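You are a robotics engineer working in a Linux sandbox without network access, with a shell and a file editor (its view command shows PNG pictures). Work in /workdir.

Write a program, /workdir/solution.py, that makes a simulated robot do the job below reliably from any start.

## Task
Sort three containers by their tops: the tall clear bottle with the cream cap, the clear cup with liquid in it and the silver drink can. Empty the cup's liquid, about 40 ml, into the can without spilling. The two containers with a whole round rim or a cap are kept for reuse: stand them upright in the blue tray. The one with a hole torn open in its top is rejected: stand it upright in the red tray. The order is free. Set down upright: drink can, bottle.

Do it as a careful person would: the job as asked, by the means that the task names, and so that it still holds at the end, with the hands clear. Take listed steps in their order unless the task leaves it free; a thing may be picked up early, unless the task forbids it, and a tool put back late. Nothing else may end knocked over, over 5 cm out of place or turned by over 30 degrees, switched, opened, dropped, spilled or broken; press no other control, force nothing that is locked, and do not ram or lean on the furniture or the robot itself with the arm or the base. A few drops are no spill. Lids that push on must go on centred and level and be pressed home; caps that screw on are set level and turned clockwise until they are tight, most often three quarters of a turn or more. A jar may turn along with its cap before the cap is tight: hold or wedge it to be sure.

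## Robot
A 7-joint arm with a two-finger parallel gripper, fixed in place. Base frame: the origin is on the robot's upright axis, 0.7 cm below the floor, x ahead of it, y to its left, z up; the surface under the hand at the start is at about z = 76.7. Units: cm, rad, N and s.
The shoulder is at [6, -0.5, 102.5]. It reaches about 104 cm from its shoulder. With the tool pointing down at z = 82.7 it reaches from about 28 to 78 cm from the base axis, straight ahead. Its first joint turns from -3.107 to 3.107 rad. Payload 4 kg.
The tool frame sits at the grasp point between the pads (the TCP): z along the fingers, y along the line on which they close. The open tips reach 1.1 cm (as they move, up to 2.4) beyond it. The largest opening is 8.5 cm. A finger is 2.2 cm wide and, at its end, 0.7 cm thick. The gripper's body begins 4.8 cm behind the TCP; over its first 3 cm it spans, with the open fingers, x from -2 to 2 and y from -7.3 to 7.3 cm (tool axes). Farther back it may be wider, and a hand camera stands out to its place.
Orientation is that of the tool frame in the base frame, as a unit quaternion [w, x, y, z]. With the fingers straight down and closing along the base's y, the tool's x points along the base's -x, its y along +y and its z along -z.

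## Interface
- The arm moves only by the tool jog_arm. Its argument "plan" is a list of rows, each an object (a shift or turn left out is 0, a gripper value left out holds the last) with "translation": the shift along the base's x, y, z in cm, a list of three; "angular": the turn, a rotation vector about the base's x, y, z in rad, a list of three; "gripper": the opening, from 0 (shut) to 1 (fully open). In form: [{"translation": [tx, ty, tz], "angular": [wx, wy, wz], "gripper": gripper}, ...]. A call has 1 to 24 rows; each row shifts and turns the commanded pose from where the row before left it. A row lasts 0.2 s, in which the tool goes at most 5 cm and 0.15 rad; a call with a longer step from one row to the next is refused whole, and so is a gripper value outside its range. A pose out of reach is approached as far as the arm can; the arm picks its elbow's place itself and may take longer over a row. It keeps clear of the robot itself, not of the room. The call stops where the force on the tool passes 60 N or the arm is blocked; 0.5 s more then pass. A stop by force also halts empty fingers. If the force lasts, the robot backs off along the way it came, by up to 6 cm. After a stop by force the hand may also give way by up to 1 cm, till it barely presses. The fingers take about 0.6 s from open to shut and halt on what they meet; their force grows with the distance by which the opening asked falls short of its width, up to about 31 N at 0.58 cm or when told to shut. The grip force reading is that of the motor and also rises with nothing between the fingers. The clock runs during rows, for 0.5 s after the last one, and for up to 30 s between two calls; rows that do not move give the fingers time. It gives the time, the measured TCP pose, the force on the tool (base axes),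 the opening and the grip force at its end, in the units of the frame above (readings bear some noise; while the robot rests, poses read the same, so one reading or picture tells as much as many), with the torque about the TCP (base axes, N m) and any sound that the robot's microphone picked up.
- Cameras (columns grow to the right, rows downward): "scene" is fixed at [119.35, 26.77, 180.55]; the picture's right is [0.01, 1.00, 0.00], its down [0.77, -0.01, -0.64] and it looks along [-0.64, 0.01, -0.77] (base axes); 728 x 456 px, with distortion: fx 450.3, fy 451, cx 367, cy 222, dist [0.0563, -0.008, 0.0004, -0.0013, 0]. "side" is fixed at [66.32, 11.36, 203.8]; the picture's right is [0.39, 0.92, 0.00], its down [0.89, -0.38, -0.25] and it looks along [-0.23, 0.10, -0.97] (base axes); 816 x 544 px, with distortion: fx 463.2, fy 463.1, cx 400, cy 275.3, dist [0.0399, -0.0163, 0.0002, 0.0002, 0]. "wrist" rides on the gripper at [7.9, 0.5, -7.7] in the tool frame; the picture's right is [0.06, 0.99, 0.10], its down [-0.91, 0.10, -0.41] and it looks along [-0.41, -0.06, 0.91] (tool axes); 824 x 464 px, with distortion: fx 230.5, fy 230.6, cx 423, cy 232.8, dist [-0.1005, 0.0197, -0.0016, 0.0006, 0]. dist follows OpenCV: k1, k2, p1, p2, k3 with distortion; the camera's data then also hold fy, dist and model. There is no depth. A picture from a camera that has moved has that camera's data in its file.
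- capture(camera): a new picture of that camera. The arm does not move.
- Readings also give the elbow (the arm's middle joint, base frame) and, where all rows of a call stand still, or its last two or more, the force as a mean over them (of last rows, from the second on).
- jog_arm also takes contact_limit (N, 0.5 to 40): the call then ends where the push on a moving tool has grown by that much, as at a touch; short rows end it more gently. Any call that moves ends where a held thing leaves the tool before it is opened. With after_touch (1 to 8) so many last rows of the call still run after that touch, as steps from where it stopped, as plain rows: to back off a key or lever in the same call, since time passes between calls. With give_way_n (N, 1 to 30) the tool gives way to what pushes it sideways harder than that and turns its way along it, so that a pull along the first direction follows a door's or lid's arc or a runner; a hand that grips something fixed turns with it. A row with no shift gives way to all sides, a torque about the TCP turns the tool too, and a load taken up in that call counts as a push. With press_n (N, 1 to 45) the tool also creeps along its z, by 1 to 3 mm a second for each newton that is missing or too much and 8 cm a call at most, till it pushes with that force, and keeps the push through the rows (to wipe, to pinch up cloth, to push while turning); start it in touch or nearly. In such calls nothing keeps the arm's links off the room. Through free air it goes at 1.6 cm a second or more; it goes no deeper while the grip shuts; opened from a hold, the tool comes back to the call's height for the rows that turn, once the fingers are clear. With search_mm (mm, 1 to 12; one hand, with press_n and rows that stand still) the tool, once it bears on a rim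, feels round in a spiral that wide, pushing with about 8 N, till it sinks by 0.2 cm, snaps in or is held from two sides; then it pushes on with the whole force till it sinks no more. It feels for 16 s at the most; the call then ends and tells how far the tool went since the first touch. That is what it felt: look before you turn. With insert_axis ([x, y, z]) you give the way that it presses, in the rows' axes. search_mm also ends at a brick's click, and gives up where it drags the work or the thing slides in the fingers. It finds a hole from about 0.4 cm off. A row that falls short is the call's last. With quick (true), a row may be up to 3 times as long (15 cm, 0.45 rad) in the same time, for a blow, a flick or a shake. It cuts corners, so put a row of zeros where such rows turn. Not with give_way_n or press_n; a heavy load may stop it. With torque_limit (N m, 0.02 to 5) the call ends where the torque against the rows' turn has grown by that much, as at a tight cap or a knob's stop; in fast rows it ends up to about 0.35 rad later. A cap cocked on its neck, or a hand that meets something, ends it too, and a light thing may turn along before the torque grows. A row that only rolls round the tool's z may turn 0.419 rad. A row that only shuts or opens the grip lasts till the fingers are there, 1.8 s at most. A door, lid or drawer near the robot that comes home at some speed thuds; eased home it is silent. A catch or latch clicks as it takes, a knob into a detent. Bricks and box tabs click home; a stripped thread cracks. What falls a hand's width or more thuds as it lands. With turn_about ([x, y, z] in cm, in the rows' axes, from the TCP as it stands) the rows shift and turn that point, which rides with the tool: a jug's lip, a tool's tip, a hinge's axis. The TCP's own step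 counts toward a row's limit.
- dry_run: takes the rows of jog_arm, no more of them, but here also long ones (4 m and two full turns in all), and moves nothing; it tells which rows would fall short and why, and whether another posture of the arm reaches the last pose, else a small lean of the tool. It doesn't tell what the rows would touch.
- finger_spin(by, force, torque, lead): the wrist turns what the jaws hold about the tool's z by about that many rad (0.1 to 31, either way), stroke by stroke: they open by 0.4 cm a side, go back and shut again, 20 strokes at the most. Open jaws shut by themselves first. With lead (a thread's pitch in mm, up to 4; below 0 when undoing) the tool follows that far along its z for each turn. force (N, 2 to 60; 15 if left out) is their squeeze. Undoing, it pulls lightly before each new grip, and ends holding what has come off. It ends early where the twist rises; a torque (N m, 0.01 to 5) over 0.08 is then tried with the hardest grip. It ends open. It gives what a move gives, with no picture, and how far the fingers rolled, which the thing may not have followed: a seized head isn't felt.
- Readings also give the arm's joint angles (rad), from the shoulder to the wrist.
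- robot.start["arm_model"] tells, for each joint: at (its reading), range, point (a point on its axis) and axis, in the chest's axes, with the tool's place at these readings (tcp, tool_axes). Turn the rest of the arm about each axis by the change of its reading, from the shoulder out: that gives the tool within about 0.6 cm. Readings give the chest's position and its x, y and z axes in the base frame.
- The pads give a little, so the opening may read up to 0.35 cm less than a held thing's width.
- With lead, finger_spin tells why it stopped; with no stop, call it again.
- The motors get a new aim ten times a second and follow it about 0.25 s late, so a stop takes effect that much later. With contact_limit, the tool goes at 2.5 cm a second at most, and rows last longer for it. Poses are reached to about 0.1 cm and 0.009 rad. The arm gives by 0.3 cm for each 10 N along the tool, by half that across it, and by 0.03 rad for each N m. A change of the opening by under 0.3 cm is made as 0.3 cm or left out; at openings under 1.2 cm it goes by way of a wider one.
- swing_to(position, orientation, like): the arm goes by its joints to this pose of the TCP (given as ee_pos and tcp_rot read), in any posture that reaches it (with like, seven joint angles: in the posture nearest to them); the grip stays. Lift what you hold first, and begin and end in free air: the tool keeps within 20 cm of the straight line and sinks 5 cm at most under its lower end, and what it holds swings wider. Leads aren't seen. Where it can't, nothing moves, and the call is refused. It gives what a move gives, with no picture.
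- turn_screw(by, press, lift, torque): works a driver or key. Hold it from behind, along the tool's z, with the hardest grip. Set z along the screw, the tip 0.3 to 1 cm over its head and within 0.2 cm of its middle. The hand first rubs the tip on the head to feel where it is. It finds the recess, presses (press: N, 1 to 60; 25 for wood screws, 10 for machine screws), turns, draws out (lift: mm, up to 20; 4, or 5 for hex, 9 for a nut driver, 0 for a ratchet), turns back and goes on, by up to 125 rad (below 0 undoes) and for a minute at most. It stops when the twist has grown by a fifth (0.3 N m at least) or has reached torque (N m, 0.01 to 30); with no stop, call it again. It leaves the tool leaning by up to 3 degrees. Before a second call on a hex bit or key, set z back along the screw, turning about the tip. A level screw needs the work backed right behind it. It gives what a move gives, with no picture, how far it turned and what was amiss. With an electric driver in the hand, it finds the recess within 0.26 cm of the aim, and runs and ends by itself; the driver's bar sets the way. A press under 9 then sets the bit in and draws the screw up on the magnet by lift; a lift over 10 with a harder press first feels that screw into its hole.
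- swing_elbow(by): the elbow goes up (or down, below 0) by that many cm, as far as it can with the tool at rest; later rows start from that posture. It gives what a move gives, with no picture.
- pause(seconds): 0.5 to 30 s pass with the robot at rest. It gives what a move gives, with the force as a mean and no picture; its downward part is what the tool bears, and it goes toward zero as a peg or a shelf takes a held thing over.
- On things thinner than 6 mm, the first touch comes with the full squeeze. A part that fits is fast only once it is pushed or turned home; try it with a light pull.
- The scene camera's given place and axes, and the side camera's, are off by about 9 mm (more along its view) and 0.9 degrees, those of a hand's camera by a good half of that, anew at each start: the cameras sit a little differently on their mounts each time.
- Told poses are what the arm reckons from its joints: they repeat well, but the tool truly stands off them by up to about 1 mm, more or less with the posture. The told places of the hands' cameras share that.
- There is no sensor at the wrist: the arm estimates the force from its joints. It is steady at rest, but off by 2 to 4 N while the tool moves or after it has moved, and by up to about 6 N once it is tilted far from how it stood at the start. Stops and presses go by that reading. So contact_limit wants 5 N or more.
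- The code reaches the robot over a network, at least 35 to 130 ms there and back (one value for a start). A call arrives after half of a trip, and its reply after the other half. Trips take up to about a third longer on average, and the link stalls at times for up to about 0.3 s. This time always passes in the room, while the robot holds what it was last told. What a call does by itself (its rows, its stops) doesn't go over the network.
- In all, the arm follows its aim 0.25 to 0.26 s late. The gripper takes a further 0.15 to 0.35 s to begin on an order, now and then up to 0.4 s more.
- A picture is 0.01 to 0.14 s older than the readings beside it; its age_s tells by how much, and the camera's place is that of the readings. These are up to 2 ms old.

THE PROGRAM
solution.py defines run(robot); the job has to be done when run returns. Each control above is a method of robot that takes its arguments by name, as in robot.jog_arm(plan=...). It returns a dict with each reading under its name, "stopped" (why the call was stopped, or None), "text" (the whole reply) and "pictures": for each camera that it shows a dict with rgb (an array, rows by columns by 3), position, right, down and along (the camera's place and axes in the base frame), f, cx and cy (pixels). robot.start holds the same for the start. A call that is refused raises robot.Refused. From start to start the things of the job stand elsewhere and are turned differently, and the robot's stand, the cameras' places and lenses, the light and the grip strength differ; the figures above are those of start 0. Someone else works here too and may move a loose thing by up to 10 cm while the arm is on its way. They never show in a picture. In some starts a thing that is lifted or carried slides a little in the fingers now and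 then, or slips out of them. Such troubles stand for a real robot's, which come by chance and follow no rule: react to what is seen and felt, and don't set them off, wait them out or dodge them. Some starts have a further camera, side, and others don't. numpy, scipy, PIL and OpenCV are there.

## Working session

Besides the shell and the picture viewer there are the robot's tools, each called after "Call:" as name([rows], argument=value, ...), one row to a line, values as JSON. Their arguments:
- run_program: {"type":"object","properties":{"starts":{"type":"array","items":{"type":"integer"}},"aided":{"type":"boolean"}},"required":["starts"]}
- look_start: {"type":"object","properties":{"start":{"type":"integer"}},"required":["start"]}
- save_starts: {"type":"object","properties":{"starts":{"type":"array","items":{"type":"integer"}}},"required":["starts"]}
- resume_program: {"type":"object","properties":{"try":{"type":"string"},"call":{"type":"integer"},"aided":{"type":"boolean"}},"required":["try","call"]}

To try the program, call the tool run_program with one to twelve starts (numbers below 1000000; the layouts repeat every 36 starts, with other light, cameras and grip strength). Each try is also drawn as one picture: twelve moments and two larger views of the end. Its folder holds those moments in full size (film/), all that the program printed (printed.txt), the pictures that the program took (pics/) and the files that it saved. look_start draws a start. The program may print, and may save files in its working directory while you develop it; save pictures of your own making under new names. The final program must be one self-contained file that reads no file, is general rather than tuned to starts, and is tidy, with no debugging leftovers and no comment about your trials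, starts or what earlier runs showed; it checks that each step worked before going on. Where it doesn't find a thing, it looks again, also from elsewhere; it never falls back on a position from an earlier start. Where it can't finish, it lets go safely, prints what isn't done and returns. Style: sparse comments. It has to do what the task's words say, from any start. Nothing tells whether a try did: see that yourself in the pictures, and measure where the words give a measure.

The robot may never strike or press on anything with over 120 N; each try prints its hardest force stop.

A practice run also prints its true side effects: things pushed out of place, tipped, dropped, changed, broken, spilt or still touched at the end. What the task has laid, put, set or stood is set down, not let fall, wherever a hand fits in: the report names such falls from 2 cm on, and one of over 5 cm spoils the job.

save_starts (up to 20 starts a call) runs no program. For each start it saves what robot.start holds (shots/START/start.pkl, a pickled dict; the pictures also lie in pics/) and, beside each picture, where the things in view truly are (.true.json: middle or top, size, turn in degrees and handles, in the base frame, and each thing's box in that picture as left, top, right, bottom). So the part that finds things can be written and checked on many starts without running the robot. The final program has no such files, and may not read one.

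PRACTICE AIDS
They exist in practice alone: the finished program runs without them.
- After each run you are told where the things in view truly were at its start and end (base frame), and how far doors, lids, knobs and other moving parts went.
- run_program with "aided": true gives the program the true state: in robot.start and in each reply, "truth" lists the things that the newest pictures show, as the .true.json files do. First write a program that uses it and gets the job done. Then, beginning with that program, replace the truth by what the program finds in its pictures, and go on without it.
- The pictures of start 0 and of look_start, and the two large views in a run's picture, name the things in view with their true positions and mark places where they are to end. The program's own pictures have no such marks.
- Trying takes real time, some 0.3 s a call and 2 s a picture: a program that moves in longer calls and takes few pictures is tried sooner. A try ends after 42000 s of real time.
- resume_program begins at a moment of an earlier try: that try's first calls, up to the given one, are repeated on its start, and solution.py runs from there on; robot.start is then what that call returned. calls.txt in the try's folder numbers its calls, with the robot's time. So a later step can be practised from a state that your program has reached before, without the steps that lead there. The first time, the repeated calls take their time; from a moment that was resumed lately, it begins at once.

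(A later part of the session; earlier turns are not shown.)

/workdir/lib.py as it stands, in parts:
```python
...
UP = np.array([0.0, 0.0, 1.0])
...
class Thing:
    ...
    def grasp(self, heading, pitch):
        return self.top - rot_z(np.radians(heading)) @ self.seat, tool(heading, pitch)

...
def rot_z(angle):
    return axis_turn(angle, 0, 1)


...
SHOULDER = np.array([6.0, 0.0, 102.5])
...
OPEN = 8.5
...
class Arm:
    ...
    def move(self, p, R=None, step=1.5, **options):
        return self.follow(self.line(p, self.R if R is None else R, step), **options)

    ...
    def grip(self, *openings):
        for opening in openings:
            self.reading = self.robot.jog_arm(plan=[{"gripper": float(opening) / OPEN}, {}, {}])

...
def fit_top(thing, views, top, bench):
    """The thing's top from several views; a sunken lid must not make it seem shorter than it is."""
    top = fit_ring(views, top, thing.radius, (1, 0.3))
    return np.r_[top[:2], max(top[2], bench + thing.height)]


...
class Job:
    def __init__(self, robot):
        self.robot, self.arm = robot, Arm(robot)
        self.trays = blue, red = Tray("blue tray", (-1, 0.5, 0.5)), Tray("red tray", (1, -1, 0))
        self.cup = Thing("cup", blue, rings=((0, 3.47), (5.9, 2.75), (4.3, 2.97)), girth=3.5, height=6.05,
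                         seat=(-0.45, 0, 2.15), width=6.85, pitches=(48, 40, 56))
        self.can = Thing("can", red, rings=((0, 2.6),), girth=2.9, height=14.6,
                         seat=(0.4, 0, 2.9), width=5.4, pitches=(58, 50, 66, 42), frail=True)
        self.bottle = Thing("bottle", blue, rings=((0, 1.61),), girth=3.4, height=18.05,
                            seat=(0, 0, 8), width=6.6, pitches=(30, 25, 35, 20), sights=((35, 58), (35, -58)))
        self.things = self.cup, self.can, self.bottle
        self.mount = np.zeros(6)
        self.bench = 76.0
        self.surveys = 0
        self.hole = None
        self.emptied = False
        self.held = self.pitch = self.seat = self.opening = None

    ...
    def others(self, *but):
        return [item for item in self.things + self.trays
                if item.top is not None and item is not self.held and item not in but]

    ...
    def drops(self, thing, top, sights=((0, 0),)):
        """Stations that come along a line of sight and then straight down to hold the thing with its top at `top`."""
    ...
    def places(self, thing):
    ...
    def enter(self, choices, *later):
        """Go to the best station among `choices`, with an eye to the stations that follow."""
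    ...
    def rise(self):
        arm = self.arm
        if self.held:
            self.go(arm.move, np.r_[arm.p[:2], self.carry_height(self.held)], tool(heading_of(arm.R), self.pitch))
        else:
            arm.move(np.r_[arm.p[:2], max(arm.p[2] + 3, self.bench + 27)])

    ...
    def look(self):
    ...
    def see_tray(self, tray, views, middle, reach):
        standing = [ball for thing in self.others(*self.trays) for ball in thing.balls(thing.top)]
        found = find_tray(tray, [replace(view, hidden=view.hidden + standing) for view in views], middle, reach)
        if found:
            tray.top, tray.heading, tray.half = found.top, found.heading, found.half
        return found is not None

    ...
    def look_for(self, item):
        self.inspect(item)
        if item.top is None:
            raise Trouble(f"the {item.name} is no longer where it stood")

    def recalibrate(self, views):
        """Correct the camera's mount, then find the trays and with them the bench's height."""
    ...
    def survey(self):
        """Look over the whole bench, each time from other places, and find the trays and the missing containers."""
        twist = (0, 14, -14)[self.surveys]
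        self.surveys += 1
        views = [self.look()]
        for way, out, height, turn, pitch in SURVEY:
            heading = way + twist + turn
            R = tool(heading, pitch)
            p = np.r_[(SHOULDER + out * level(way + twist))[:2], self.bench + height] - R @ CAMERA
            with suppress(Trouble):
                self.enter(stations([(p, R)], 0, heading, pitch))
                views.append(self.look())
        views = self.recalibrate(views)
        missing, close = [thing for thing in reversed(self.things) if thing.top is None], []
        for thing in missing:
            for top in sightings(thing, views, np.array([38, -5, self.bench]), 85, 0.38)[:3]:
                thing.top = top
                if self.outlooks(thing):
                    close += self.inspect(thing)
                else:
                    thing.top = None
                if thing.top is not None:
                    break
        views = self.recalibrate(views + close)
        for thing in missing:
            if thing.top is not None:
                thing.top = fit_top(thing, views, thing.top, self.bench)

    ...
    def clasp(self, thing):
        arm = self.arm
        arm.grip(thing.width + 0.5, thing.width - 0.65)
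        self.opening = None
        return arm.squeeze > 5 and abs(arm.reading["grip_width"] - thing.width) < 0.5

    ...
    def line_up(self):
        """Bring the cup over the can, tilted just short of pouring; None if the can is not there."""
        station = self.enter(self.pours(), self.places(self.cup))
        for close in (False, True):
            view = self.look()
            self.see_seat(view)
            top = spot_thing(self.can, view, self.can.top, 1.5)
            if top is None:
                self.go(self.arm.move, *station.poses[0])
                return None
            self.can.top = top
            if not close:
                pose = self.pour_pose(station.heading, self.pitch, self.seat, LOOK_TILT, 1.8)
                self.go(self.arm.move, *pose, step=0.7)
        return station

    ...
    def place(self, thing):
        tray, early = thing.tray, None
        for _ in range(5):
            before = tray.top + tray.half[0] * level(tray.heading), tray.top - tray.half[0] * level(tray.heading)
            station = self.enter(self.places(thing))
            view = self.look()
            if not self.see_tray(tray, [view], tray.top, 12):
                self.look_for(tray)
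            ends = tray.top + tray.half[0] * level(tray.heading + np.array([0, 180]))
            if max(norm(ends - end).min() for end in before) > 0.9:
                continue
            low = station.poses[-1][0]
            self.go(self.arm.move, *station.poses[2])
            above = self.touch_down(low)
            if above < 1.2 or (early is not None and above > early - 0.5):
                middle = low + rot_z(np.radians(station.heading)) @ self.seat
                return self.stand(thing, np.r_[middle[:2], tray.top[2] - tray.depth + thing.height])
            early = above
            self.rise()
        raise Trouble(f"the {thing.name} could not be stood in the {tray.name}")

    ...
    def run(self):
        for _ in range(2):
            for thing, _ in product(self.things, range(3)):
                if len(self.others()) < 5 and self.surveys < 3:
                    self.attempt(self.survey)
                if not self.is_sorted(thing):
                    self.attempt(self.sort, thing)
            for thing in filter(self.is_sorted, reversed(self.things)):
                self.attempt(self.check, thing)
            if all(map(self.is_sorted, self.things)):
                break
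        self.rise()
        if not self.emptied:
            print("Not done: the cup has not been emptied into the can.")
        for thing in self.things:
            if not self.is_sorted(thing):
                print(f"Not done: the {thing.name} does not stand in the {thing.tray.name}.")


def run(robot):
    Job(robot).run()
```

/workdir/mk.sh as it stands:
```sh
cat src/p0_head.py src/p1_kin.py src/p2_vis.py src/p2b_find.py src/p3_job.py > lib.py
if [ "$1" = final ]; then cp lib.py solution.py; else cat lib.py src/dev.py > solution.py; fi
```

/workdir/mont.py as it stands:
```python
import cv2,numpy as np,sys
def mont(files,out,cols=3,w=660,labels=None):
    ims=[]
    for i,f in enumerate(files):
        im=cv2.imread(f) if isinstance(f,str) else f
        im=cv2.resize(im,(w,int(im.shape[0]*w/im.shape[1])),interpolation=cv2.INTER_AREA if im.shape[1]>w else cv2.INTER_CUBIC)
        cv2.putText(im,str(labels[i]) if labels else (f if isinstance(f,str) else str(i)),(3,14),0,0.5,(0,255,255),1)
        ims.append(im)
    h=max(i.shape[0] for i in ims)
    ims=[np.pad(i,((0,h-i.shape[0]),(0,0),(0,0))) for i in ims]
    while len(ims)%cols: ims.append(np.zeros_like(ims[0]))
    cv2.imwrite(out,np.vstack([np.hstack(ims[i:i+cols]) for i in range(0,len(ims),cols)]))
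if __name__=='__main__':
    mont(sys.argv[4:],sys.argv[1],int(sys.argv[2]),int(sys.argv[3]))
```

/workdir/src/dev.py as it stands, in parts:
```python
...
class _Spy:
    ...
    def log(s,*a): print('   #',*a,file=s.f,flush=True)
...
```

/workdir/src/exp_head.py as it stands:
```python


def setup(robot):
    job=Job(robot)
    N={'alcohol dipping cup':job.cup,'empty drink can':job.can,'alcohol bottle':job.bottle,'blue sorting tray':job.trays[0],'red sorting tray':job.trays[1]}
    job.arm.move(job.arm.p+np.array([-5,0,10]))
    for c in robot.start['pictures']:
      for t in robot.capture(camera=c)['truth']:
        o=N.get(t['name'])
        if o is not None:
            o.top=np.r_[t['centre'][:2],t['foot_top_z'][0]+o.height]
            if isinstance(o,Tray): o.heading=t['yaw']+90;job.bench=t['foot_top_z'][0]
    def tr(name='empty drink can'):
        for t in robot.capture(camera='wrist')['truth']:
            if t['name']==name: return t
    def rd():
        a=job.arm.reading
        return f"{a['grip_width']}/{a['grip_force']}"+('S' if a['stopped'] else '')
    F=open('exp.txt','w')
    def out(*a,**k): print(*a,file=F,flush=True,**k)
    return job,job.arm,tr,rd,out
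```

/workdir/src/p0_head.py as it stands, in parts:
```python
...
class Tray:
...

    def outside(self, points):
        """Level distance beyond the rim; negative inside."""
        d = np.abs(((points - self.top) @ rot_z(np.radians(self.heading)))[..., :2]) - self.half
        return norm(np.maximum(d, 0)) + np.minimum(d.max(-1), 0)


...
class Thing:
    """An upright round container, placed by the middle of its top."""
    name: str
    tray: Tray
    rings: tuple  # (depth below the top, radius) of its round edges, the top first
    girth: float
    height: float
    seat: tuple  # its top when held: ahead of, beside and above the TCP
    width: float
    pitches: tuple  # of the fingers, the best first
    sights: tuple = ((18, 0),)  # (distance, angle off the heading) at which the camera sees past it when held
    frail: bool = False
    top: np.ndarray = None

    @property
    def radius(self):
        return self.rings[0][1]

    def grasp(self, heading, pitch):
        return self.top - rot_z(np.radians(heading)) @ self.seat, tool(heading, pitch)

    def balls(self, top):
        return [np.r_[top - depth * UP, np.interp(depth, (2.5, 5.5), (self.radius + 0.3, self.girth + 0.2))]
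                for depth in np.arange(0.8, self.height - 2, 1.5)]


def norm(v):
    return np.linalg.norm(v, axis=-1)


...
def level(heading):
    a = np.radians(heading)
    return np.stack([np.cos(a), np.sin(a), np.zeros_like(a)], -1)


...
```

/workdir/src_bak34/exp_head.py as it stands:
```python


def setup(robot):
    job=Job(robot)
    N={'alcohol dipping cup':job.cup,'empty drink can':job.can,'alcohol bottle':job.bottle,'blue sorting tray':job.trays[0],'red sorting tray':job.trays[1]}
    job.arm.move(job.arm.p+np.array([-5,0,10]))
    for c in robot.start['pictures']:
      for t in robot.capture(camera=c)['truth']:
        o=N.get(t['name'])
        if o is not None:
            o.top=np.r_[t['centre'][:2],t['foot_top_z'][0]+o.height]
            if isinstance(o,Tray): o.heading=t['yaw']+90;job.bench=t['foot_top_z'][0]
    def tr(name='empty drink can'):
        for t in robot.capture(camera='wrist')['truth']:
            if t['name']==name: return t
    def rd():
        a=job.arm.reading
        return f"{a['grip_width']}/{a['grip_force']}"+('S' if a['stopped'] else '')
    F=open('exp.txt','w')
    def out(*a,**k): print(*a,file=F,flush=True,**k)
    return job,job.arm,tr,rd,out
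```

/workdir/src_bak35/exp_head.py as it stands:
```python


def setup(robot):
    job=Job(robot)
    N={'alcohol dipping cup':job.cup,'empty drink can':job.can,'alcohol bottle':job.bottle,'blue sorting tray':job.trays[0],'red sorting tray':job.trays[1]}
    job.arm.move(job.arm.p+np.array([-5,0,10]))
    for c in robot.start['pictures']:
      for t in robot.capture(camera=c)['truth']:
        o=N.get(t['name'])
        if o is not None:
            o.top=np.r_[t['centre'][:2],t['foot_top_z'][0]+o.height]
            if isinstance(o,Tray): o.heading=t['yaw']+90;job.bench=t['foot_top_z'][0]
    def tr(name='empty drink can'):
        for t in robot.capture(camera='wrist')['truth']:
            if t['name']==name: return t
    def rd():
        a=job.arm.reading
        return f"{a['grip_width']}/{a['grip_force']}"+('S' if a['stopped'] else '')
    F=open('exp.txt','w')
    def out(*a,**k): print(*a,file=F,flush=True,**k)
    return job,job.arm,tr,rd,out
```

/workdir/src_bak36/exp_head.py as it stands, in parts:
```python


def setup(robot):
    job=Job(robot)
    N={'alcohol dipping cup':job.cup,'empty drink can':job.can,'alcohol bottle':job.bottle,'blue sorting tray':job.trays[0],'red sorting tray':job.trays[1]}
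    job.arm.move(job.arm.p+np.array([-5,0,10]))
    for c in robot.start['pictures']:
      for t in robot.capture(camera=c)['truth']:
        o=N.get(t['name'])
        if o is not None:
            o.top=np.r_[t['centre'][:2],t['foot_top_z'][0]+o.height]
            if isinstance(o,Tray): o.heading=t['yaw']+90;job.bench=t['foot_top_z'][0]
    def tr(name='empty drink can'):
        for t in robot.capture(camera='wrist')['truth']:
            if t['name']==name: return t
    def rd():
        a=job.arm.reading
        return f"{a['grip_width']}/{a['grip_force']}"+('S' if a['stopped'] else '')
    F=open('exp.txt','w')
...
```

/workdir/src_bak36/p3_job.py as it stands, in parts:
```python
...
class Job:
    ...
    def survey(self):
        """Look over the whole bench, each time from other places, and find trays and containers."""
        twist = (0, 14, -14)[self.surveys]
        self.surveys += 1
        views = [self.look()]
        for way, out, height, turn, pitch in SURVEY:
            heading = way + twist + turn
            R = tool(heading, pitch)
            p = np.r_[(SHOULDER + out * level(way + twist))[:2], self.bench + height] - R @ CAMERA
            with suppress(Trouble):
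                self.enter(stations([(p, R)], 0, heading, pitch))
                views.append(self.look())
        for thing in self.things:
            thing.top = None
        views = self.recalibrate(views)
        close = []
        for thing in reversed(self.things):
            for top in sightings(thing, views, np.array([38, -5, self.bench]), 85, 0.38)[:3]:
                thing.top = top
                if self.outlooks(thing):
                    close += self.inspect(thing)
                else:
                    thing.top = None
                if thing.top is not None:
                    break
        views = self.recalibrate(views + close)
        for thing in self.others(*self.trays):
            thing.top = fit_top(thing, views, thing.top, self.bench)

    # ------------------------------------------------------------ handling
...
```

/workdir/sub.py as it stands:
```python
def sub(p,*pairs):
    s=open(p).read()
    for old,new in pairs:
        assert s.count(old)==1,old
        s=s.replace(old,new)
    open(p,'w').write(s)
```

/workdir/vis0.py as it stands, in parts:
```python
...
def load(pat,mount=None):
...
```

```bash
cd /workdir && python - <<'E'
from sub import sub
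sub('src/p3_job.py',
("seat=(0, 0, 8), width=6.6, pitches=(30, 25, 35, 20), sights=((35, 58), (35, -58)))","seat=(0, 0, 8.5), width=6.75, pitches=(23, 27, 19), sights=((40, 55), (40, -55)))"),
("""abs(arm.reading["grip_width"] - thing.width) < 0.5""","""abs(arm.reading["grip_width"] - thing.width) < 0.6"""),
("""            view = self.look()
            if not self.see_tray(tray, [view], tray.top, 12):
                self.look_for(tray)
            ends = tray.top + tray.half[0] * level(tray.heading + np.array([0, 180]))
            if max(norm(ends - end).min() for end in before) > 0.9:
                continue
""","""            if not self.see_tray(tray, [self.look()], tray.top, 12):
                self.look_for(tray)
                station = self.enter(self.places(thing))
            elif max(norm(tray.ends - end).min() for end in before) > 0.9:
                continue
"""),
("""            before = tray.top + tray.half[0] * level(tray.heading), tray.top - tray.half[0] * level(tray.heading)
""","""            before = tray.ends
"""))
sub('src/p0_head.py',
("""    def outside(self, points):
""","""    @property
    def ends(self):
        return self.top + self.half[0] * level(self.heading + np.array([0, 180]))

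    def outside(self, points):
"""))
E
sh mk.sh && python plantest.py > /tmp/pt_after.txt; grep -c NO /tmp/pt_after.txt; grep -o 'bottle.*)' /tmp/pt_after.txt | cut -c8- | paste - - - - ; awk 'length>120' lib.py; grep -l '"f": 39[12]' runs/*/pics/000_wrist.json shots/*/pics/000_wrist.json;  grep -l '"f": 173' shots/*/pics/000_wrist.json
```

```text
2
(-30,23,0.1-) (-30,23,0.9-)	(-40,23,0.1-) (-40,23,2.6-)	(50,23,0.1-) (50,23,2.3-)	(40,23,0.1-) (40,23,2.2-)
(40,23,0.1-) (40,23,1.1-)	(30,23,0.1-) (30,23,0.8-)	(-40,23,0.1-) (-30,23,0.7-)	(40,23,0.1-) (30,23,0.8-)
(40,23,0.1-) (50,23,2.6-)	(-40,23,0.1-) (-50,23,3.0-)	(50,23,0.1-) (50,23,2.1-)	(30,23,0.1-) (30,23,0.7-)
(50,19,0.2-) (50,19,3.1-)	(40,23,0.1-) (40,23,1.2-)	(30,23,0.1-) (30,23,0.9-)	(50,23,0.1-) (50,23,1.9-)
(50,23,0.1-) (40,23,1.0-)	(40,23,0.1-) (40,23,2.0-)	(40,23,0.1-) (50,23,1.9-)	(50,23,0.1-) (40,23,1.6-)
(40,23,0.1-) (60,23,3.1-)	(-30,23,0.1-) (-40,23,1.6-)	(-40,23,0.1-) (-50,23,1.9-)	(30,23,0.1-) (40,23,1.1-)
(40,23,0.1-) (40,23,1.0-)	(-30,23,0.1-) (-30,23,0.9-)	(20,23,0.1-) (30,23,0.7-)	(30,23,0.1-) (40,23,1.0-)
(-30,23,0.1-) (-30,23,0.7-)	(-30,27,0.2-) (-40,27,1.8-)	(30,23,0.1-) (40,23,1.0-)	(50,23,0.1-) (50,23,2.0-)
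(20,23,0.1-) (20,23,0.5-)	(40,23,0.1-) (40,23,1.8-)		
runs/029_start63/pics/000_wrist.json
shots/39/pics/000_wrist.json
```

```bash
cd /workdir && grep NO /tmp/pt_after.txt; cat pt2.py | head -40; cat > tmp.py <<'E'
import json,pickle,time
from ds import *
class Fake:
    def __init__(s,st): s.start=st
st=pickle.load(open(f'shots/0/start.pkl','rb'));J=Job(Fake(st));b=J.bottle
for pitches in((19,),(23,),(27,),(31,)):
  b.pitches=pitches
  print(pitches,*[(d,*[round(float(min([s.cost for s in J.drops(b,np.r_[(SHOULDER+d*level(50))[:2],94.5],sg)],default=99)),1) for sg in(((0,0),),b.sights)]) for d in(20,24,28,32,36,40,45)])
E
python tmp.py
```

```text
13 cup (99,48,1.4) (95,48,0.7) (89,48,2.3) can (71,58,0.3) (50,58,0.2) bottle NONE [202, 0] 0.9
20 cup (89,56,0.9) (93,56,1.6) (49,56,2.6) can (81,58,0.9) (50,58,0.2) bottle NONE [192, 0] 0.8
import json,pickle,time
from ds import *
class Fake:
    def __init__(s,st): s.start=st
for i in range(36):
    st=pickle.load(open(f'shots/{i}/start.pkl','rb'));J=Job(Fake(st));J.things=J.can,J.cup,J.bottle;J.can.seat=(.3,0,2.4);J.can.pitches=(45,58,35,25,70)
    S=[dict(truth=json.load(open(f'shots/{i}/pics/000_{c}.true.json'))['things']) for c in st['pictures']]
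    for o in J.things+J.trays: o.top=top(S,o)
    for o in J.trays: o.heading=true(S,o.name)['yaw']+90;J.bench=o.top[2]-4
    J.hole=1.27*level(true(S,'can')['yaw']-90)
    q=np.array([0,0,0,1.7,0,1,0.]);out=[];t=time.time()
    def d(s): return f"({wrap(s.heading-bearing(s.poses[-1][0])):.0f},{s.pitch},{s.cost:.1f}{'' if s.joints[0][5]>0 else '-'})"
    for th in J.things:
        S=[J.drops(th,th.top)]+([J.pours()] if th is J.cup else [])+[J.places(th)]
        out.append(th.name+('' if J.outlooks(th) else ' NOLOOK'));laden=False
        while S:
            r=rank(q,S,laden)
            if not r: out.append('NONE %s'%[len(x) for x in S]);break
            s=r[0];out.append(d(s));q=s.joints[0];laden=True;S=[[x for x in y if x.pitch==s.pitch] for y in S[1:]]
        else:
            J.held,J.pitch=th,s.pitch
            if not rank(q,[J.outlooks(th.tray)],True): out.append('NOTRAYLOOK')
            J.held=J.pitch=None
            th.top=s.poses[-1][0]+rot_z(np.radians(s.heading))@th.seat
            if not J.outlooks(th): out.append('NOCHECK')
    print(i,round(norm((J.can.top-SHOULDER)[:2])),*out,round(time.time()-t,1))
(19,) (20, 0.7, 3.2) (24, 0.5, 2.9) (28, 0.3, 99.0) (32, 0.3, 2.9) (36, 0.2, 2.0) (40, 0.2, 2.0) (45, 0.1, 1.5)
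(23,) (20, 0.7, 3.9) (24, 0.6, 2.9) (28, 0.3, 99.0) (32, 0.3, 4.1) (36, 0.2, 2.1) (40, 0.2, 2.1) (45, 0.1, 1.4)
(27,) (20, 0.7, 3.6) (24, 0.5, 3.1) (28, 0.4, 2.8) (32, 0.3, 3.7) (36, 0.2, 2.1) (40, 0.2, 2.0) (45, 0.1, 1.4)
(31,) (20, 0.7, 3.4) (24, 0.5, 99.0) (28, 0.4, 2.9) (32, 0.2, 3.7) (36, 0.2, 2.1) (40, 0.2, 2.1) (45, 0.1, 1.3)
```

```bash
cd /workdir && cat > tmp.py <<'E'
import glob,re,numpy as np
for f in sorted(glob.glob('runs/0[23]*/log.txt')+glob.glob('runs/01[5-9]*/log.txt')):
    L=open(f).read().split('\n');W=[];moved=[];pos={};o=''
    for l in L:
        m=re.search(r' g ([\d.]+) ([\d.]+)',l)
        if m and float(m[1])>6.3 and float(m[2])>8: W.append(float(m[1]))
        if ' capture ' in l:
            for n,c,rel in re.findall(r'(\w+) \[([^]]*)\] tilt \d+ rel \[([^]]*)\]',l):
                c=np.array(eval(c));rel=np.array(eval(rel))
                if n in pos and np.hypot(*(c-pos[n])[:2])>1.5 and abs(c[2]-pos[n][2])<.3 and (n in('blue','red') or np.linalg.norm(rel)>12): moved.append(f"{n} {np.hypot(*(c-pos[n])[:2]):.0f}cm seen at '{' '.join(l.split()[2:4])}'")
                pos[n]=c
                if n=='can' and 'place can' in l and rel[2]<-4.8 and abs(rel[0])<2: o+=' can %.1f'%rel[2]
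                if n=='bottle' and 'place bottle' in l and rel[2]<-8.7 and abs(rel[0])<2: o+=' bottle %.1f'%rel[2]
    if W and max(W)-W[-1]>.06: o+=f' cup {max(W)}->{W[-1]}'
    if o or moved: print(f[5:-8],o,moved)
E
python tmp.py
```

```text
019_start3  cup 6.93->6.68 []
019_start4  cup 6.83->6.72 []
019_start8  cup 6.93->6.68 []
020_start11  cup 6.8->6.72 []
020_start9  cup 6.88->6.69 []
021_start17  cup 6.83->6.72 []
021_start20  cup 6.87->6.73 []
021_start21  cup 6.8->6.71 []
021_start22  cup 6.96->6.88 []
021_start23  cup 6.85->6.72 []
022_start28  cup 6.79->6.71 []
022_start29  cup 6.91->6.73 []
022_start31  bottle -9.6 bottle -9.7 cup 6.93->6.73 []
022_start32  cup 6.93->6.84 []
035_start17  cup 6.83->6.75 []
035_start2  cup 6.94->6.8 []
035_start21  cup 6.8->6.71 []
035_start27  cup 6.88->6.8 []
035_start29  cup 6.91->6.73 []
035_start3  cup 6.93->6.85 []
037_start341623  cup 6.85->6.72 []
037_start738496  cup 6.83->6.73 []
```

```bash
cd /workdir && cat > src/exp7.py <<'E'
def run(robot):
    job,arm,tr,rd,out=setup(robot)
    b=job.bottle;z=b.top[2]
    def rel():
        for t in robot.capture(camera='wrist')['truth']:
            if t['name']=='alcohol bottle': return '%.1f/t%d'%(t['centre'][2]+9.65-arm.reading['ee_pos'][2]-b.seat[2],t['tilt'])
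    for k in range(6):
        if k%2==0: b.seat,b.width,b.pitches=(0,0,8.5),6.75,(23,)
        else: b.seat,b.width,b.pitches=(0.4,0,2.1),3.2,(23,)
        st=job.enter(job.drops(b,b.top))
        t=tr('alcohol bottle')
        if t is None or t['tilt']>5: out('tipped');break
        b.top=np.r_[t['centre'][:2],z]
        p,R=b.grasp(st.heading,st.pitch);arm.move(np.r_[p[:2],z+3]);ok=arm.move(p,step=1,contact_limit=10)
        job.clasp(b);out('\n',b.seat,ok,arm.reading['force'],rd(),end=' ')
        high=np.r_[p[:2],p[2]+18]
        far=SHOULDER+rot_z(0.5)@((high-SHOULDER)*[.75,.75,1])
        for to,RR,step in((p+2*UP,R,.5),(high,R,1.5),(far,rot_z(.5)@R,2.5),(high,R,2.5),(p+5.5*UP,R,1.5)):
            arm.move(to,RR,step=step);out(rd(),rel(),end=' | ')
            if arm.squeeze<2: break
        else: arm.move(p-.5*UP,step=.3,contact_limit=6)
        arm.grip(b.width+.6,OPEN);job.rise()
E
cat lib.py src/exp_head.py src/exp7.py > solution.py
```

```text
(no output)
```

Call:
run_program(starts=[738496,31], aided=true)

```text
start 738496: the program ran to its end; ended at 216 s after 125 calls; force stops 0; side effects: none; picture: runs/043_start738496/film.png
truly, at the start (base frame, cm): alcohol dipping cup middle [44.0, 2.9, 79.1], turned 28.0 degrees; empty drink can middle [44.3, 15.9, 83.4], turned -119.0 degrees; blue sorting tray middle [38.0, 44.3, 78.1], turned -138.0 degrees; red sorting tray middle [33.7, 72.3, 78.1], turned -57.0 degrees; alcohol bottle middle [88.1, 28.4, 85.7], turned -151.0 degrees; grey heating plate plug middle [56.9, 25.2, 79.3], turned 5.0 degrees; grey USB plug middle [64.6, 25.9, 83.4], turned 5.0 degrees; white charging lead middle [64.4, 17.1, 80.2]; power strip switch middle [60.9, 25.6, 79.0], turned to -11.0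 degrees (shut -11.0, open 11.0); white phone charger middle [64.6, 25.9, 80.4], turned 5.0 degrees; yellow power strip middle [62.4, 25.7, 77.5], turned 5.0 degrees; grey heating plate cord middle [59.8, -1.0, 76.9]; black iron plug middle [68.2, 26.3, 79.3], turned 5.0 degrees
truly, at the end (base frame, cm): alcohol dipping cup middle [44.0, 2.9, 79.1], turned 28.0 degrees; empty drink can middle [44.3, 15.9, 83.4], turned -119.0 degrees; blue sorting tray middle [38.0, 44.3, 78.1], turned -138.0 degrees; red sorting tray middle [33.7, 72.3, 78.1], turned -57.0 degrees; alcohol bottle middle [88.3, 28.7, 85.7], turned -157.0 degrees; bottle cap middle [88.3, 28.7, 93.9], turned -156.0 degrees; jack flex board middle [92.8, 29.3, 77.4], turned -107.0 degrees; long blue tablet board middle [87.5, 32.7, 77.4], turned -84.0 degrees; earpiece speaker middle [93.6, 29.4, 77.5], turned -109.0 degrees; antenna clip middle [94.8, 29.5, 77.4], turned -70.0 degrees; graphite foil scrap middle [94.1, 33.0, 77.4], its own corners [[93.0, 33.8, 77.3], [93.6, 31.7, 77.3], [95.2, 32.1, 77.3], [94.6, 34.3, 77.3]], 100% lying open; grey phone board middle [80.6, 25.1, 77.5], turned -84.0 degrees; black antenna flex middle [86.9, 36.2, 77.4], turned -85.0 degrees; bent steel strip middle [90.7, 37.5, 77.4], turned -84.0 degrees; cream side rail middle [77.8, 29.9, 77.4], turned -86.0 degrees; black precision screwdriver middle [84.8, 38.2, 77.8], turned -93.0 degrees
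truly, parts that move: power strip switch turns from -11 (shut) to 11 (open) degrees: -11 at the start, -11 to -11 on the way, -11 at the end; tweezer leaf turns from 0 (shut) to 4 (open) degrees: -0 at the start, -0 to -0 on the way, -0 at the end

start 31: the program ran to its end; ended at 231 s after 131 calls; force stops 0; side effects: none; picture: runs/043_start31/film.png
truly, at the start (base frame, cm): alcohol dipping cup middle [46.1, -3.1, 79.5], turned -95.0 degrees; empty drink can middle [40.4, 6.9, 83.8], turned -3.0 degrees; blue sorting tray middle [35.6, 33.0, 78.5], turned -142.0 degrees; red sorting tray middle [34.1, 60.3, 78.5], turned 71.0 degrees; alcohol bottle middle [86.2, 19.4, 86.1], turned -155.0 degrees
truly, at the end (base frame, cm): alcohol dipping cup middle [46.1, -3.1, 79.5], turned -95.0 degrees; empty drink can middle [40.4, 6.9, 83.8], turned -3.0 degrees; blue sorting tray middle [35.6, 33.0, 78.5], turned -142.0 degrees; red sorting tray middle [34.1, 60.3, 78.5], turned 71.0 degrees; alcohol bottle middle [87.1, 20.7, 86.2], turned -157.0 degrees; bottle cap middle [87.0, 20.4, 94.4], turned -152.0 degrees; jack flex board middle [90.5, 23.1, 77.8], turned -87.0 degrees; earpiece speaker middle [91.7, 20.0, 77.8], turned -114.0 degrees; long blue tablet board middle [85.9, 24.6, 77.8], turned -92.0 degrees; graphite foil scrap middle [92.5, 23.5, 77.7], its own corners [[91.5, 24.4, 77.7], [91.9, 22.3, 77.7], [93.5, 22.6, 77.7], [93.0, 24.7, 77.7]], 100% lying open; black antenna flex middle [85.3, 27.8, 77.7], turned -104.0 degrees; grey phone board middle [78.4, 16.6, 77.9], turned -89.0 degrees; bent steel strip middle [89.5, 28.4, 77.7], turned -80.0 degrees; black precision screwdriver middle [82.3, 28.5, 78.2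], turned -112.0 degrees; grey phone chassis middle [97.3, 24.8, 78.5], turned -78.0 degrees; cream side rail middle [76.0, 21.5, 77.8], turned -90.0 degrees
truly, parts that move: power strip switch turns from -11 (shut) to 11 (open) degrees: -11 at the start, -11 to -11 on the way, -11 at the end; tweezer leaf turns from 0 (shut) to 4 (open) degrees: -0 at the start, -0 to -0 on the way, -0 at the end
```

```bash
cd /workdir && for d in runs/043_*; do echo; echo $d; cat $d/exp.txt; done
```

```text
runs/043_start31

 (0, 0, 8.5) True [0.5, -1.8, 3.5] 6.29/7.9 6.29/7.5 -0.1/t0 | 6.29/7.2 -0.1/t0 | 6.29/7.1 -0.1/t0 | 6.29/7.2 -0.0/t0 | 6.29/7.2 -0.1/t0 | 
 (0.4, 0, 2.1) True [0.2, -2.0, 3.7] 3.13/28.0 3.13/27.8 -0.2/t0 | 3.13/27.9 -0.2/t0 | 3.13/27.6 -0.2/t0 | 3.13/28.0 -0.2/t1 | 3.13/27.6 -0.2/t1 | 
 (0, 0, 8.5) True [1.0, -1.7, 2.6] 6.29/6.8 6.29/7.1 -0.0/t0 | 6.29/5.9 -0.3/t1 | 6.29/6.1 -0.7/t2 | 6.29/6.4 -1.4/t4 | 6.23/5.7 -2.2/t5 | 
 (0.4, 0, 2.1) True [0.3, -1.5, 4.1] 3.13/27.7 3.13/28.1 -0.2/t0 | 3.13/27.7 -0.2/t0 | 3.13/27.7 -0.3/t0 | 3.13/27.9 -0.2/t0 | 3.13/27.6 -0.2/t0 | 
 (0, 0, 8.5) True [1.2, -0.5, 3.7] 6.29/6.8 6.29/6.3 -1.1/t5 | 6.23/5.9 -4.1/t9 | 6.23/5.4 -4.1/t9 | 6.23/6.5 -4.1/t9 | 6.23/6.1 -4.1/t9 | 
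 (0.4, 0, 2.1) True [0.3, -0.9, 3.0] 3.13/28.3 3.13/28.3 -0.2/t2 | 3.13/28.4 -0.2/t2 | 3.13/28.2 -0.2/t1 | 3.13/28.5 -0.2/t1 | 3.13/27.6 -0.2/t1 | 
runs/043_start738496

 (0, 0, 8.5) True [-0.6, 0.8, 0.1] 6.37/12.1S 6.34/16.7 0.0/t0 | 6.34/16.8 0.0/t0 | 6.34/16.9 0.0/t0 | 6.27/13.6 0.0/t0 | 6.27/13.6 0.0/t0 | 
 (0.4, 0, 2.1) True [-0.4, 0.1, 1.4] 3.14/79.4 3.14/79.4 -0.1/t1 | 3.14/79.3 -0.2/t1 | 3.14/79.5 -0.2/t1 | 3.14/79.2 -0.2/t1 | 3.14/79.2 -0.2/t1 | 
 (0, 0, 8.5) True [0.3, -0.2, 0.2] 6.4/8.6S 6.2/22.8 -2.2/t0 | 5.91/65.1S -3.8/t0 | 6.11/0.9S -5.3/t1 | 
 (0.4, 0, 2.1) True [0.7, -0.3, 1.5] 3.14/79.0 3.14/78.2 -0.2/t1 | 3.14/78.9 -0.2/t1 | 3.14/78.6 -0.2/t0 | 3.14/78.6 -0.3/t1 | 3.14/78.8 -0.3/t1 | 
 (0, 0, 8.5) True [0.5, 1.1, 0.2] 6.44/2.1S 6.34/19.9S -1.6/t0 | 6.24/16.9 -1.7/t0 | 6.24/17.0 -1.7/t0 | 6.24/16.5 -2.8/t3 | 6.24/16.5 -3.1/t4 | 
 (0.4, 0, 2.1) True [0.3, 0.2, 1.0] 3.14/71.5 3.14/70.9 -0.2/t0 | 3.14/71.1 -0.2/t0 | 3.14/70.8 -0.2/t1 | 3.14/70.9 -0.2/t1 | 3.14/70.7 -0.2/t1 | 
```

```bash
cd /workdir && for f in runs/0{19,20,21,22,35,37}_*/log.txt; do grep -o "g 3\.[0-3][0-9]* [0-9.]*" $f | sed -n 2p | cut -d' ' -f3; done | sort -n | tr '\n' ' '; echo; sed -n '/capture approach bottle/,/capture stand bottle/p' runs/022_start31/log.txt | sed 's/ q \[[^]]*\]//; s/ F \[[^]]*\]//' | grep -v best_place | cut -c1-150
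```

```text
15.9 17.5 17.5 17.6 18.0 19.1 19.2 19.4 19.6 19.8 19.8 19.8 21.3 22.7 24.0 25.1 25.6 26.7 27.3 29.8 30.1 35.1 36.0 36.8 38.8 39.0 39.1 39.4 42.6 42.8 43.2 46.7 50.3 51.4 56.4 59.9 65.5 68.1 72.7 73.3 73.9 75.6 89.2 
184 capture approach bottle
   # spot_thing ['bottle[86.26, 19.28, 95.69]'] -> [86.25, 19.26, 95.69]
185 jog_arm 376.9 [86.3, 19.28, 99.2] g 8.53 0.2  
187 capture approach bottle
   # spot_thing ['bottle[86.25, 19.26, 95.69]'] -> [86.28, 19.25, 95.69]
188 jog_arm 381.0 [86.25, 19.33, 94.31] g 8.53 0.0  
189 jog_arm 383.0 [86.25, 19.33, 94.3] g 3.68 0.1  
190 jog_arm 384.6 [86.29, 19.31, 94.46] g 3.19 33.8  
191 jog_arm 386.8 [86.25, 19.34, 96.36] g 3.19 30.1  
192 jog_arm 389.6 [86.27, 19.25, 110.57] g 3.19 30.8  
193 swing_to 394.1 [36.04, 11.59, 110.5] g 3.19 30.4  
   # enter [] -> station turn 40 pitch 45 cost 0.35 q[-0.36, -0.0, 0.0, 1.97, -0.77, 1.44, 2.01]
196 capture place bottle bottle [36.0, 11.5, 100.9] tilt 0 rel [-0.0, -0.1, -9.6]
   # find_tray ['blue tray[35.64, 32.98, 80.25] h129'] -> blue tray[35.66, 32.76, 80.25] h128
197 jog_arm 398.8 [38.53, 29.38, 110.51] g 3.19 30.2  
198 jog_arm 404.6 [38.47, 29.33, 98.38] g 3.19 29.9  
199 jog_arm 407.0 [38.51, 29.42, 95.01] g 3.19 30.1 STOP stopped in row 9: the force on the tool changed by as much as was asked; the commanded pose n
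   # touch_down [] -> 1.66
200 jog_arm 410.1 [38.54, 29.41, 110.44] g 3.19 30.5  
201 swing_to 412.1 [35.95, 11.32, 110.51] g 3.19 30.0  
   # enter [] -> station turn 40 pitch 45 cost 0.36 q[-0.37, -0.0, 0.0, 1.97, -0.77, 1.44, 2.01]
204 capture place bottle bottle [35.9, 11.2, 100.8] tilt 0 rel [-0.1, -0.2, -9.7]
   # find_tray ['blue tray[35.66, 32.76, 80.25] h128'] -> blue tray[35.65, 32.77, 80.25] h128
205 jog_arm 416.9 [38.44, 29.16, 110.47] g 3.19 30.2  
206 jog_arm 422.5 [38.51, 29.16, 98.33] g 3.19 30.6  
207 jog_arm 424.9 [38.58, 29.16, 95.0] g 3.19 30.5 STOP stopped in row 9: the force on the tool changed by as much as was asked; the commanded pose no
   # touch_down [] -> 1.65
208 jog_arm 426.5 [38.46, 29.14, 95.0] g 3.77 0.1  
209 jog_arm 428.3 [38.46, 29.14, 95.0] g 8.47 0.1  
210 jog_arm 430.4 [38.47, 29.11, 103.3] g 8.47 0.0  
212 capture stand bottle bottle [38.5, 29.0, 85.3] tilt 0 rel [0.0, -0.1, -18.0]
```

```bash
cd /workdir && cat > src/exp7.py <<'E'
def run(robot):
    job,arm,tr,rd,out=setup(robot)
    b=job.bottle;z=b.top[2]-0.1;b.width=3.2;b.pitches=(35,);rng=np.random.default_rng(1)
    def rel():
        for t in robot.capture(camera='wrist')['truth']:
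            if t['name']=='alcohol bottle': return '%.1f/t%d'%(t['centre'][2]+9.65-arm.reading['ee_pos'][2]-b.seat[2],t['tilt'])
    b.seat=(0,0,1.4);st=job.enter(job.drops(b,b.top))
    for k in range(36):
        b.seat,close=[((0,0,1.4),2.55),((0.3,0,2.0),2.55),((0,0,1.4),2.95)][k%3]
        t=tr('alcohol bottle')
        if t is None or t['tilt']>5: out('tipped');break
        b.top=np.r_[t['centre'][:2]+rng.normal(0,.07,2),z]
        p,R=b.grasp(st.heading+rng.uniform(-8,8),st.pitch);arm.move(np.r_[p[:2],z+1],R);ok=arm.move(p,step=1,contact_limit=10)
        arm.grip(3.7,close);out('\n',k%3,arm.reading['force'][2],rd(),end=' ')
        for to,step in((p+2*UP,.5),(p+6*UP,1.5)):
            arm.move(to,step=step);out(rd(),end=' ')
            if arm.squeeze<2: out('LOST',rel(),end='');break
        else: out(rel(),end='');arm.move(p-.5*UP,step=.4,contact_limit=6)
        arm.grip(b.width+.6,OPEN)
    job.rise()
E
cat lib.py src/exp_head.py src/exp7.py > solution.py
```

```text
(no output)
```

Call:
run_program(starts=[738496,31], aided=true)

```text
start 738496: the program ran to its end; ended at 649 s after 402 calls; force stops 0; side effects: none; picture: runs/044_start738496/film.png
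truly, at the start (base frame, cm): alcohol dipping cup middle [44.0, 2.9, 79.1], turned 28.0 degrees; empty drink can middle [44.3, 15.9, 83.4], turned -119.0 degrees; blue sorting tray middle [38.0, 44.3, 78.1], turned -138.0 degrees; red sorting tray middle [33.7, 72.3, 78.1], turned -57.0 degrees; alcohol bottle middle [88.1, 28.4, 85.7], turned -151.0 degrees; grey heating plate plug middle [56.9, 25.2, 79.3], turned 5.0 degrees; grey USB plug middle [64.6, 25.9, 83.4], turned 5.0 degrees; white charging lead middle [64.4, 17.1, 80.2]; power strip switch middle [60.9, 25.6, 79.0], turned to -11.0 degrees (shut -11.0, open 11.0); white phone charger middle [64.6, 25.9, 80.4], turned 5.0 degrees; yellow power strip middle [62.4, 25.7, 77.5], turned 5.0 degrees; grey heating plate cord middle [59.8, -1.0, 76.9]; black iron plug middle [68.2, 26.3, 79.3], turned 5.0 degrees
truly, at the end (base frame, cm): alcohol dipping cup middle [44.0, 2.9, 79.1], turned 28.0 degrees; empty drink can middle [44.3, 15.9, 83.4], turned -119.0 degrees; blue sorting tray middle [38.0, 44.3, 78.1], turned -138.0 degrees; red sorting tray middle [33.7, 72.3, 78.1], turned -57.0 degrees; alcohol bottle middle [85.7, 27.6, 85.7], turned -173.0 degrees; bottle cap middle [85.7, 27.6, 94.0], turned -145.0 degrees; long blue tablet board middle [86.0, 32.0, 77.4], turned -97.0 degrees; grey phone board middle [79.9, 24.6, 77.5], turned -83.0 degrees; jack flex board middle [92.8, 29.3, 77.4], turned -107.0 degrees; earpiece speaker middle [93.6, 29.4, 77.5], turned -109.0 degrees; cream side rail middle [77.0, 29.7, 77.4], turned -86.0 degrees; black antenna flex middle [86.9, 36.2, 77.4], turned -85.0 degrees; dark green phone board middle [76.9, 26.8, 77.4], turned -84.0 degrees; antenna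 clip middle [94.8, 29.5, 77.4], turned -70.0 degrees; small blue contact board middle [77.1, 32.9, 77.6], turned -104.0 degrees; graphite foil scrap middle [95.5, 30.9, 77.4], its own corners [[94.3, 30.5, 77.3], [96.3, 29.8, 77.3], [96.8, 31.3, 77.3], [94.7, 32.0, 77.3]], 100% lying open
truly, parts that move: power strip switch turns from -11 (shut) to 11 (open) degrees: -11 at the start, -11 to -11 on the way, -11 at the end

start 31: the program ran to its end; ended at 622 s after 399 calls; force stops 0; side effects: none; picture: runs/044_start31/film.png
truly, at the start (base frame, cm): alcohol dipping cup middle [46.1, -3.1, 79.5], turned -95.0 degrees; empty drink can middle [40.4, 6.9, 83.8], turned -3.0 degrees; blue sorting tray middle [35.6, 33.0, 78.5], turned -142.0 degrees; red sorting tray middle [34.1, 60.3, 78.5], turned 71.0 degrees; alcohol bottle middle [86.2, 19.4, 86.1], turned -155.0 degrees
truly, at the end (base frame, cm): alcohol dipping cup middle [46.1, -3.1, 79.5], turned -95.0 degrees; empty drink can middle [40.4, 6.9, 83.8], turned -3.0 degrees; blue sorting tray middle [35.6, 33.0, 78.5], turned -142.0 degrees; red sorting tray middle [34.1, 60.3, 78.5], turned 71.0 degrees; alcohol bottle middle [83.6, 18.3, 86.1], turned -169.0 degrees; bottle cap middle [83.6, 18.3, 94.3], turned -166.0 degrees; grey phone board middle [78.2, 16.4, 77.9], turned -90.0 degrees; long blue tablet board middle [84.1, 24.3, 77.8], turned -111.0 degrees; jack flex board middle [90.4, 21.5, 77.8], turned -88.0 degrees; earpiece speaker middle [91.7, 20.0, 77.8], turned -114.0 degrees; cream side rail middle [75.6, 21.4, 77.8], turned -91.0 degrees; dark green phone board middle [74.9, 18.6, 77.8], turned -88.0 degrees; graphite foil scrap middle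 [91.6, 22.7, 77.7], its own corners [[90.9, 23.8, 77.7], [90.8, 21.6, 77.7], [92.4, 21.6, 77.7], [92.5, 23.8, 77.7]], 100% lying open; black antenna flex middle [85.3, 27.6, 77.7], turned -106.0 degrees; black precision screwdriver middle [82.3, 28.5, 78.2], turned -112.0 degrees; bent steel strip middle [89.5, 28.2, 77.7], turned -88.0 degrees
```

```bash
cd /workdir && for d in runs/044_*; do echo; echo $d; for v in 0 1 2; do grep "^ $v " $d/exp.txt | awk '{printf "%s %s %s %s| ",$2,$3,($0~/LOST/?"LOST":""),$NF}'; echo; done; grep tipped $d/exp.txt; done
```

```text
runs/044_start31
2.1 3.19/34.2  0.1/t0| 2.0 3.16/33.2  0.1/t0| 1.4 3.16/34.1 LOST -0.4/t0| 0.6 3.16/33.7  0.0/t0| 0.7 3.16/34.1  -0.0/t0| 0.7 3.16/30.6  -0.0/t0| 1.1 3.16/33.9  0.1/t0| 0.4 3.16/31.1  0.1/t0| 0.7 3.16/34.1  0.1/t0| -0.2 3.19/34.3  0.1/t0| -0.7 3.16/30.5  0.2/t0| -0.6 3.16/33.9  0.0/t0| 
6.6 3.19/33.8  -0.5/t1| 5.5 3.19/33.4  -0.5/t1| 4.9 3.19/33.3 LOST -5.8/t0| 4.6 3.16/32.4  -0.4/t1| 5.8 3.16/31.9 LOST -6.0/t0| 5.1 3.16/32.6  -0.5/t1| 4.6 3.16/33.7  -0.4/t1| 5.1 3.16/33.5  -0.5/t1| 5.9 3.16/31.4  -0.5/t1| 5.3 3.16/30.5  -0.5/t0| 4.6 3.16/33.6 LOST -5.9/t0| 5.0 3.19/32.9  -0.4/t1| 
0.5 3.19/16.5  -1.7/t1| 1.0 3.19/16.1  -1.9/t0| 0.8 3.16/16.4  0.1/t0| 1.3 3.16/16.3  0.1/t0| 0.7 3.16/16.0  0.1/t0| 1.6 3.16/16.8 LOST -5.9/t2| 0.2 3.16/16.1  -0.0/t0| 1.5 3.16/14.9  0.1/t0| 0.5 3.16/16.3  0.2/t0| 1.6 3.16/17.1  0.1/t0| 0.0 3.16/15.9  -1.9/t0| 0.7 3.13/16.4  0.1/t0| 

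runs/044_start738496
0.0 3.17/89.4  0.2/t0| -2.0 3.2/89.6  0.2/t0| -0.6 3.2/89.7  0.0/t0| -0.1 3.2/89.6  0.1/t0| -0.6 3.2/89.5  0.0/t0| -0.3 3.2/89.2  0.2/t0| -0.6 3.2/89.8  0.1/t0| 4.6 3.17/86.8  0.1/t1| -0.3 3.17/90.2  -1.2/t0| 0.1 3.17/80.3  -1.1/t0| -1.2 3.17/80.4  -1.4/t0| -1.2 3.17/72.0  0.1/t0| 
3.0 3.2/88.9  -0.4/t1| 4.7 3.2/87.2  -0.5/t1| 5.3 3.2/89.0  -0.5/t1| 3.6 3.2/88.1  -1.7/t1| 5.4 3.2/88.5  -0.5/t1| 3.9 3.2/88.2  -0.5/t0| 4.8 3.17/86.7 LOST -5.9/t0| 2.8 3.2/87.8  -0.4/t1| 5.0 3.2/88.0  -0.5/t1| 4.8 3.2/89.3  -0.6/t1| 5.3 3.17/86.6  -0.5/t1| 3.6 3.2/90.8  -0.4/t0| 
-0.6 3.2/23.5  0.1/t0| 0.8 3.2/24.9  0.2/t0| 0.6 3.2/22.3  0.0/t0| -1.4 3.2/24.2  0.2/t0| -1.0 3.2/24.3  0.1/t0| -1.0 3.2/23.7  0.0/t0| -1.2 3.2/14.8  0.1/t0| 1.1 3.17/14.6  0.1/t0| 0.1 3.17/22.5  0.1/t0| 0.1 3.17/23.6  0.1/t0| -0.3 3.17/14.0  -0.0/t0| -0.4 3.17/13.0  0.2/t0| 
```

```bash
cd /workdir && cp -r src src_body && cp src_bak36/p0_head.py src_bak36/p3_job.py src/ && python - <<'E'
from sub import sub
sub('src/p3_job.py',
("""        \"\"\"Look over the whole bench, each time from other places, and find trays and containers.\"\"\"
""","""        \"\"\"Look over the whole bench, each time from other places, and find the trays and the missing containers.\"\"\"
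"""),
("""        for thing in self.things:
            thing.top = None
        views = self.recalibrate(views)
        close = []
        for thing in reversed(self.things):
""","""        views = self.recalibrate(views)
        missing, close = [thing for thing in reversed(self.things) if thing.top is None], []
        for thing in missing:
"""),
("""        for thing in self.others(*self.trays):
            thing.top = fit_top(thing, views, thing.top, self.bench)
""","""        for thing in missing:
            if thing.top is not None:
                thing.top = fit_top(thing, views, thing.top, self.bench)
"""),
("""            view = self.look()
            if not self.see_tray(tray, [view], tray.top, 12):
                self.look_for(tray)
            ends = tray.top + tray.half[0] * level(tray.heading + np.array([0, 180]))
            if max(norm(ends - end).min() for end in before) > 0.9:
                continue
""","""            if not self.see_tray(tray, [self.look()], tray.top, 12):
                self.look_for(tray)
                station = self.enter(self.places(thing))
            elif max(norm(tray.ends - end).min() for end in before) > 0.9:
                continue
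"""),
("""            before = tray.top + tray.half[0] * level(tray.heading), tray.top - tray.half[0] * level(tray.heading)
""","""            before = tray.ends
"""))
sub('src/p0_head.py',
("""    def outside(self, points):
""","""    @property
    def ends(self):
        return self.top + self.half[0] * level(self.heading + np.array([0, 180]))

    def outside(self, points):
"""))
E
sh mk.sh && diff lib.py final_v36.py | wc -l; awk '$4=="capture"||$4=="swing_to"' runs/036_start341623/calls.txt | awk '$2>250' | awk '{printf "%s:%s:%s ",$1,int($2),substr($4,1,3)}'; echo; awk '$1>120 && $1<430 {printf "%s",substr($4,1,1)}' runs/036_start341623/calls.txt
```

```text
40
106:263:cap 107:266:swi 110:267:cap 118:291:cap 119:293:swi 122:295:cap 125:303:cap 259:483:swi 262:485:cap 265:489:cap 266:491:swi 269:492:cap 272:501:cap 421:705:cap 429:729:cap 430:733:swi 431:737:swi 434:739:cap 437:745:cap 443:760:swi 444:762:swi 447:764:cap 455:784:cap 456:786:swi 459:788:cap 462:792:cap 463:795:swi 466:797:cap 469:801:cap 470:806:swi 473:807:cap 476:811:cap 
pcjpcjjjjppjjjppjjjppjjjppjjjppjjjppjjjppjjjppjjjppjjjppjjjppjjjppjjjppjjjppjjjppjjjppjjjppjjjppjjjppjjjppjjjppjjjppjjjppjjjppjjjppjjjppjjsdpcjpcsdpcjpcjjjjppjjjppjjjppjjjppjjjppjjjppjjjppjjjppjjjppjjjppjjjppjjjppjjjppjjjppjjjppjjjppjjjppjjjppjjjppjjjppjjjppjjjppjjjppjjjppjjjppjjjppjjjppjjjppjjdjjdpcjjjjjjpc
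```

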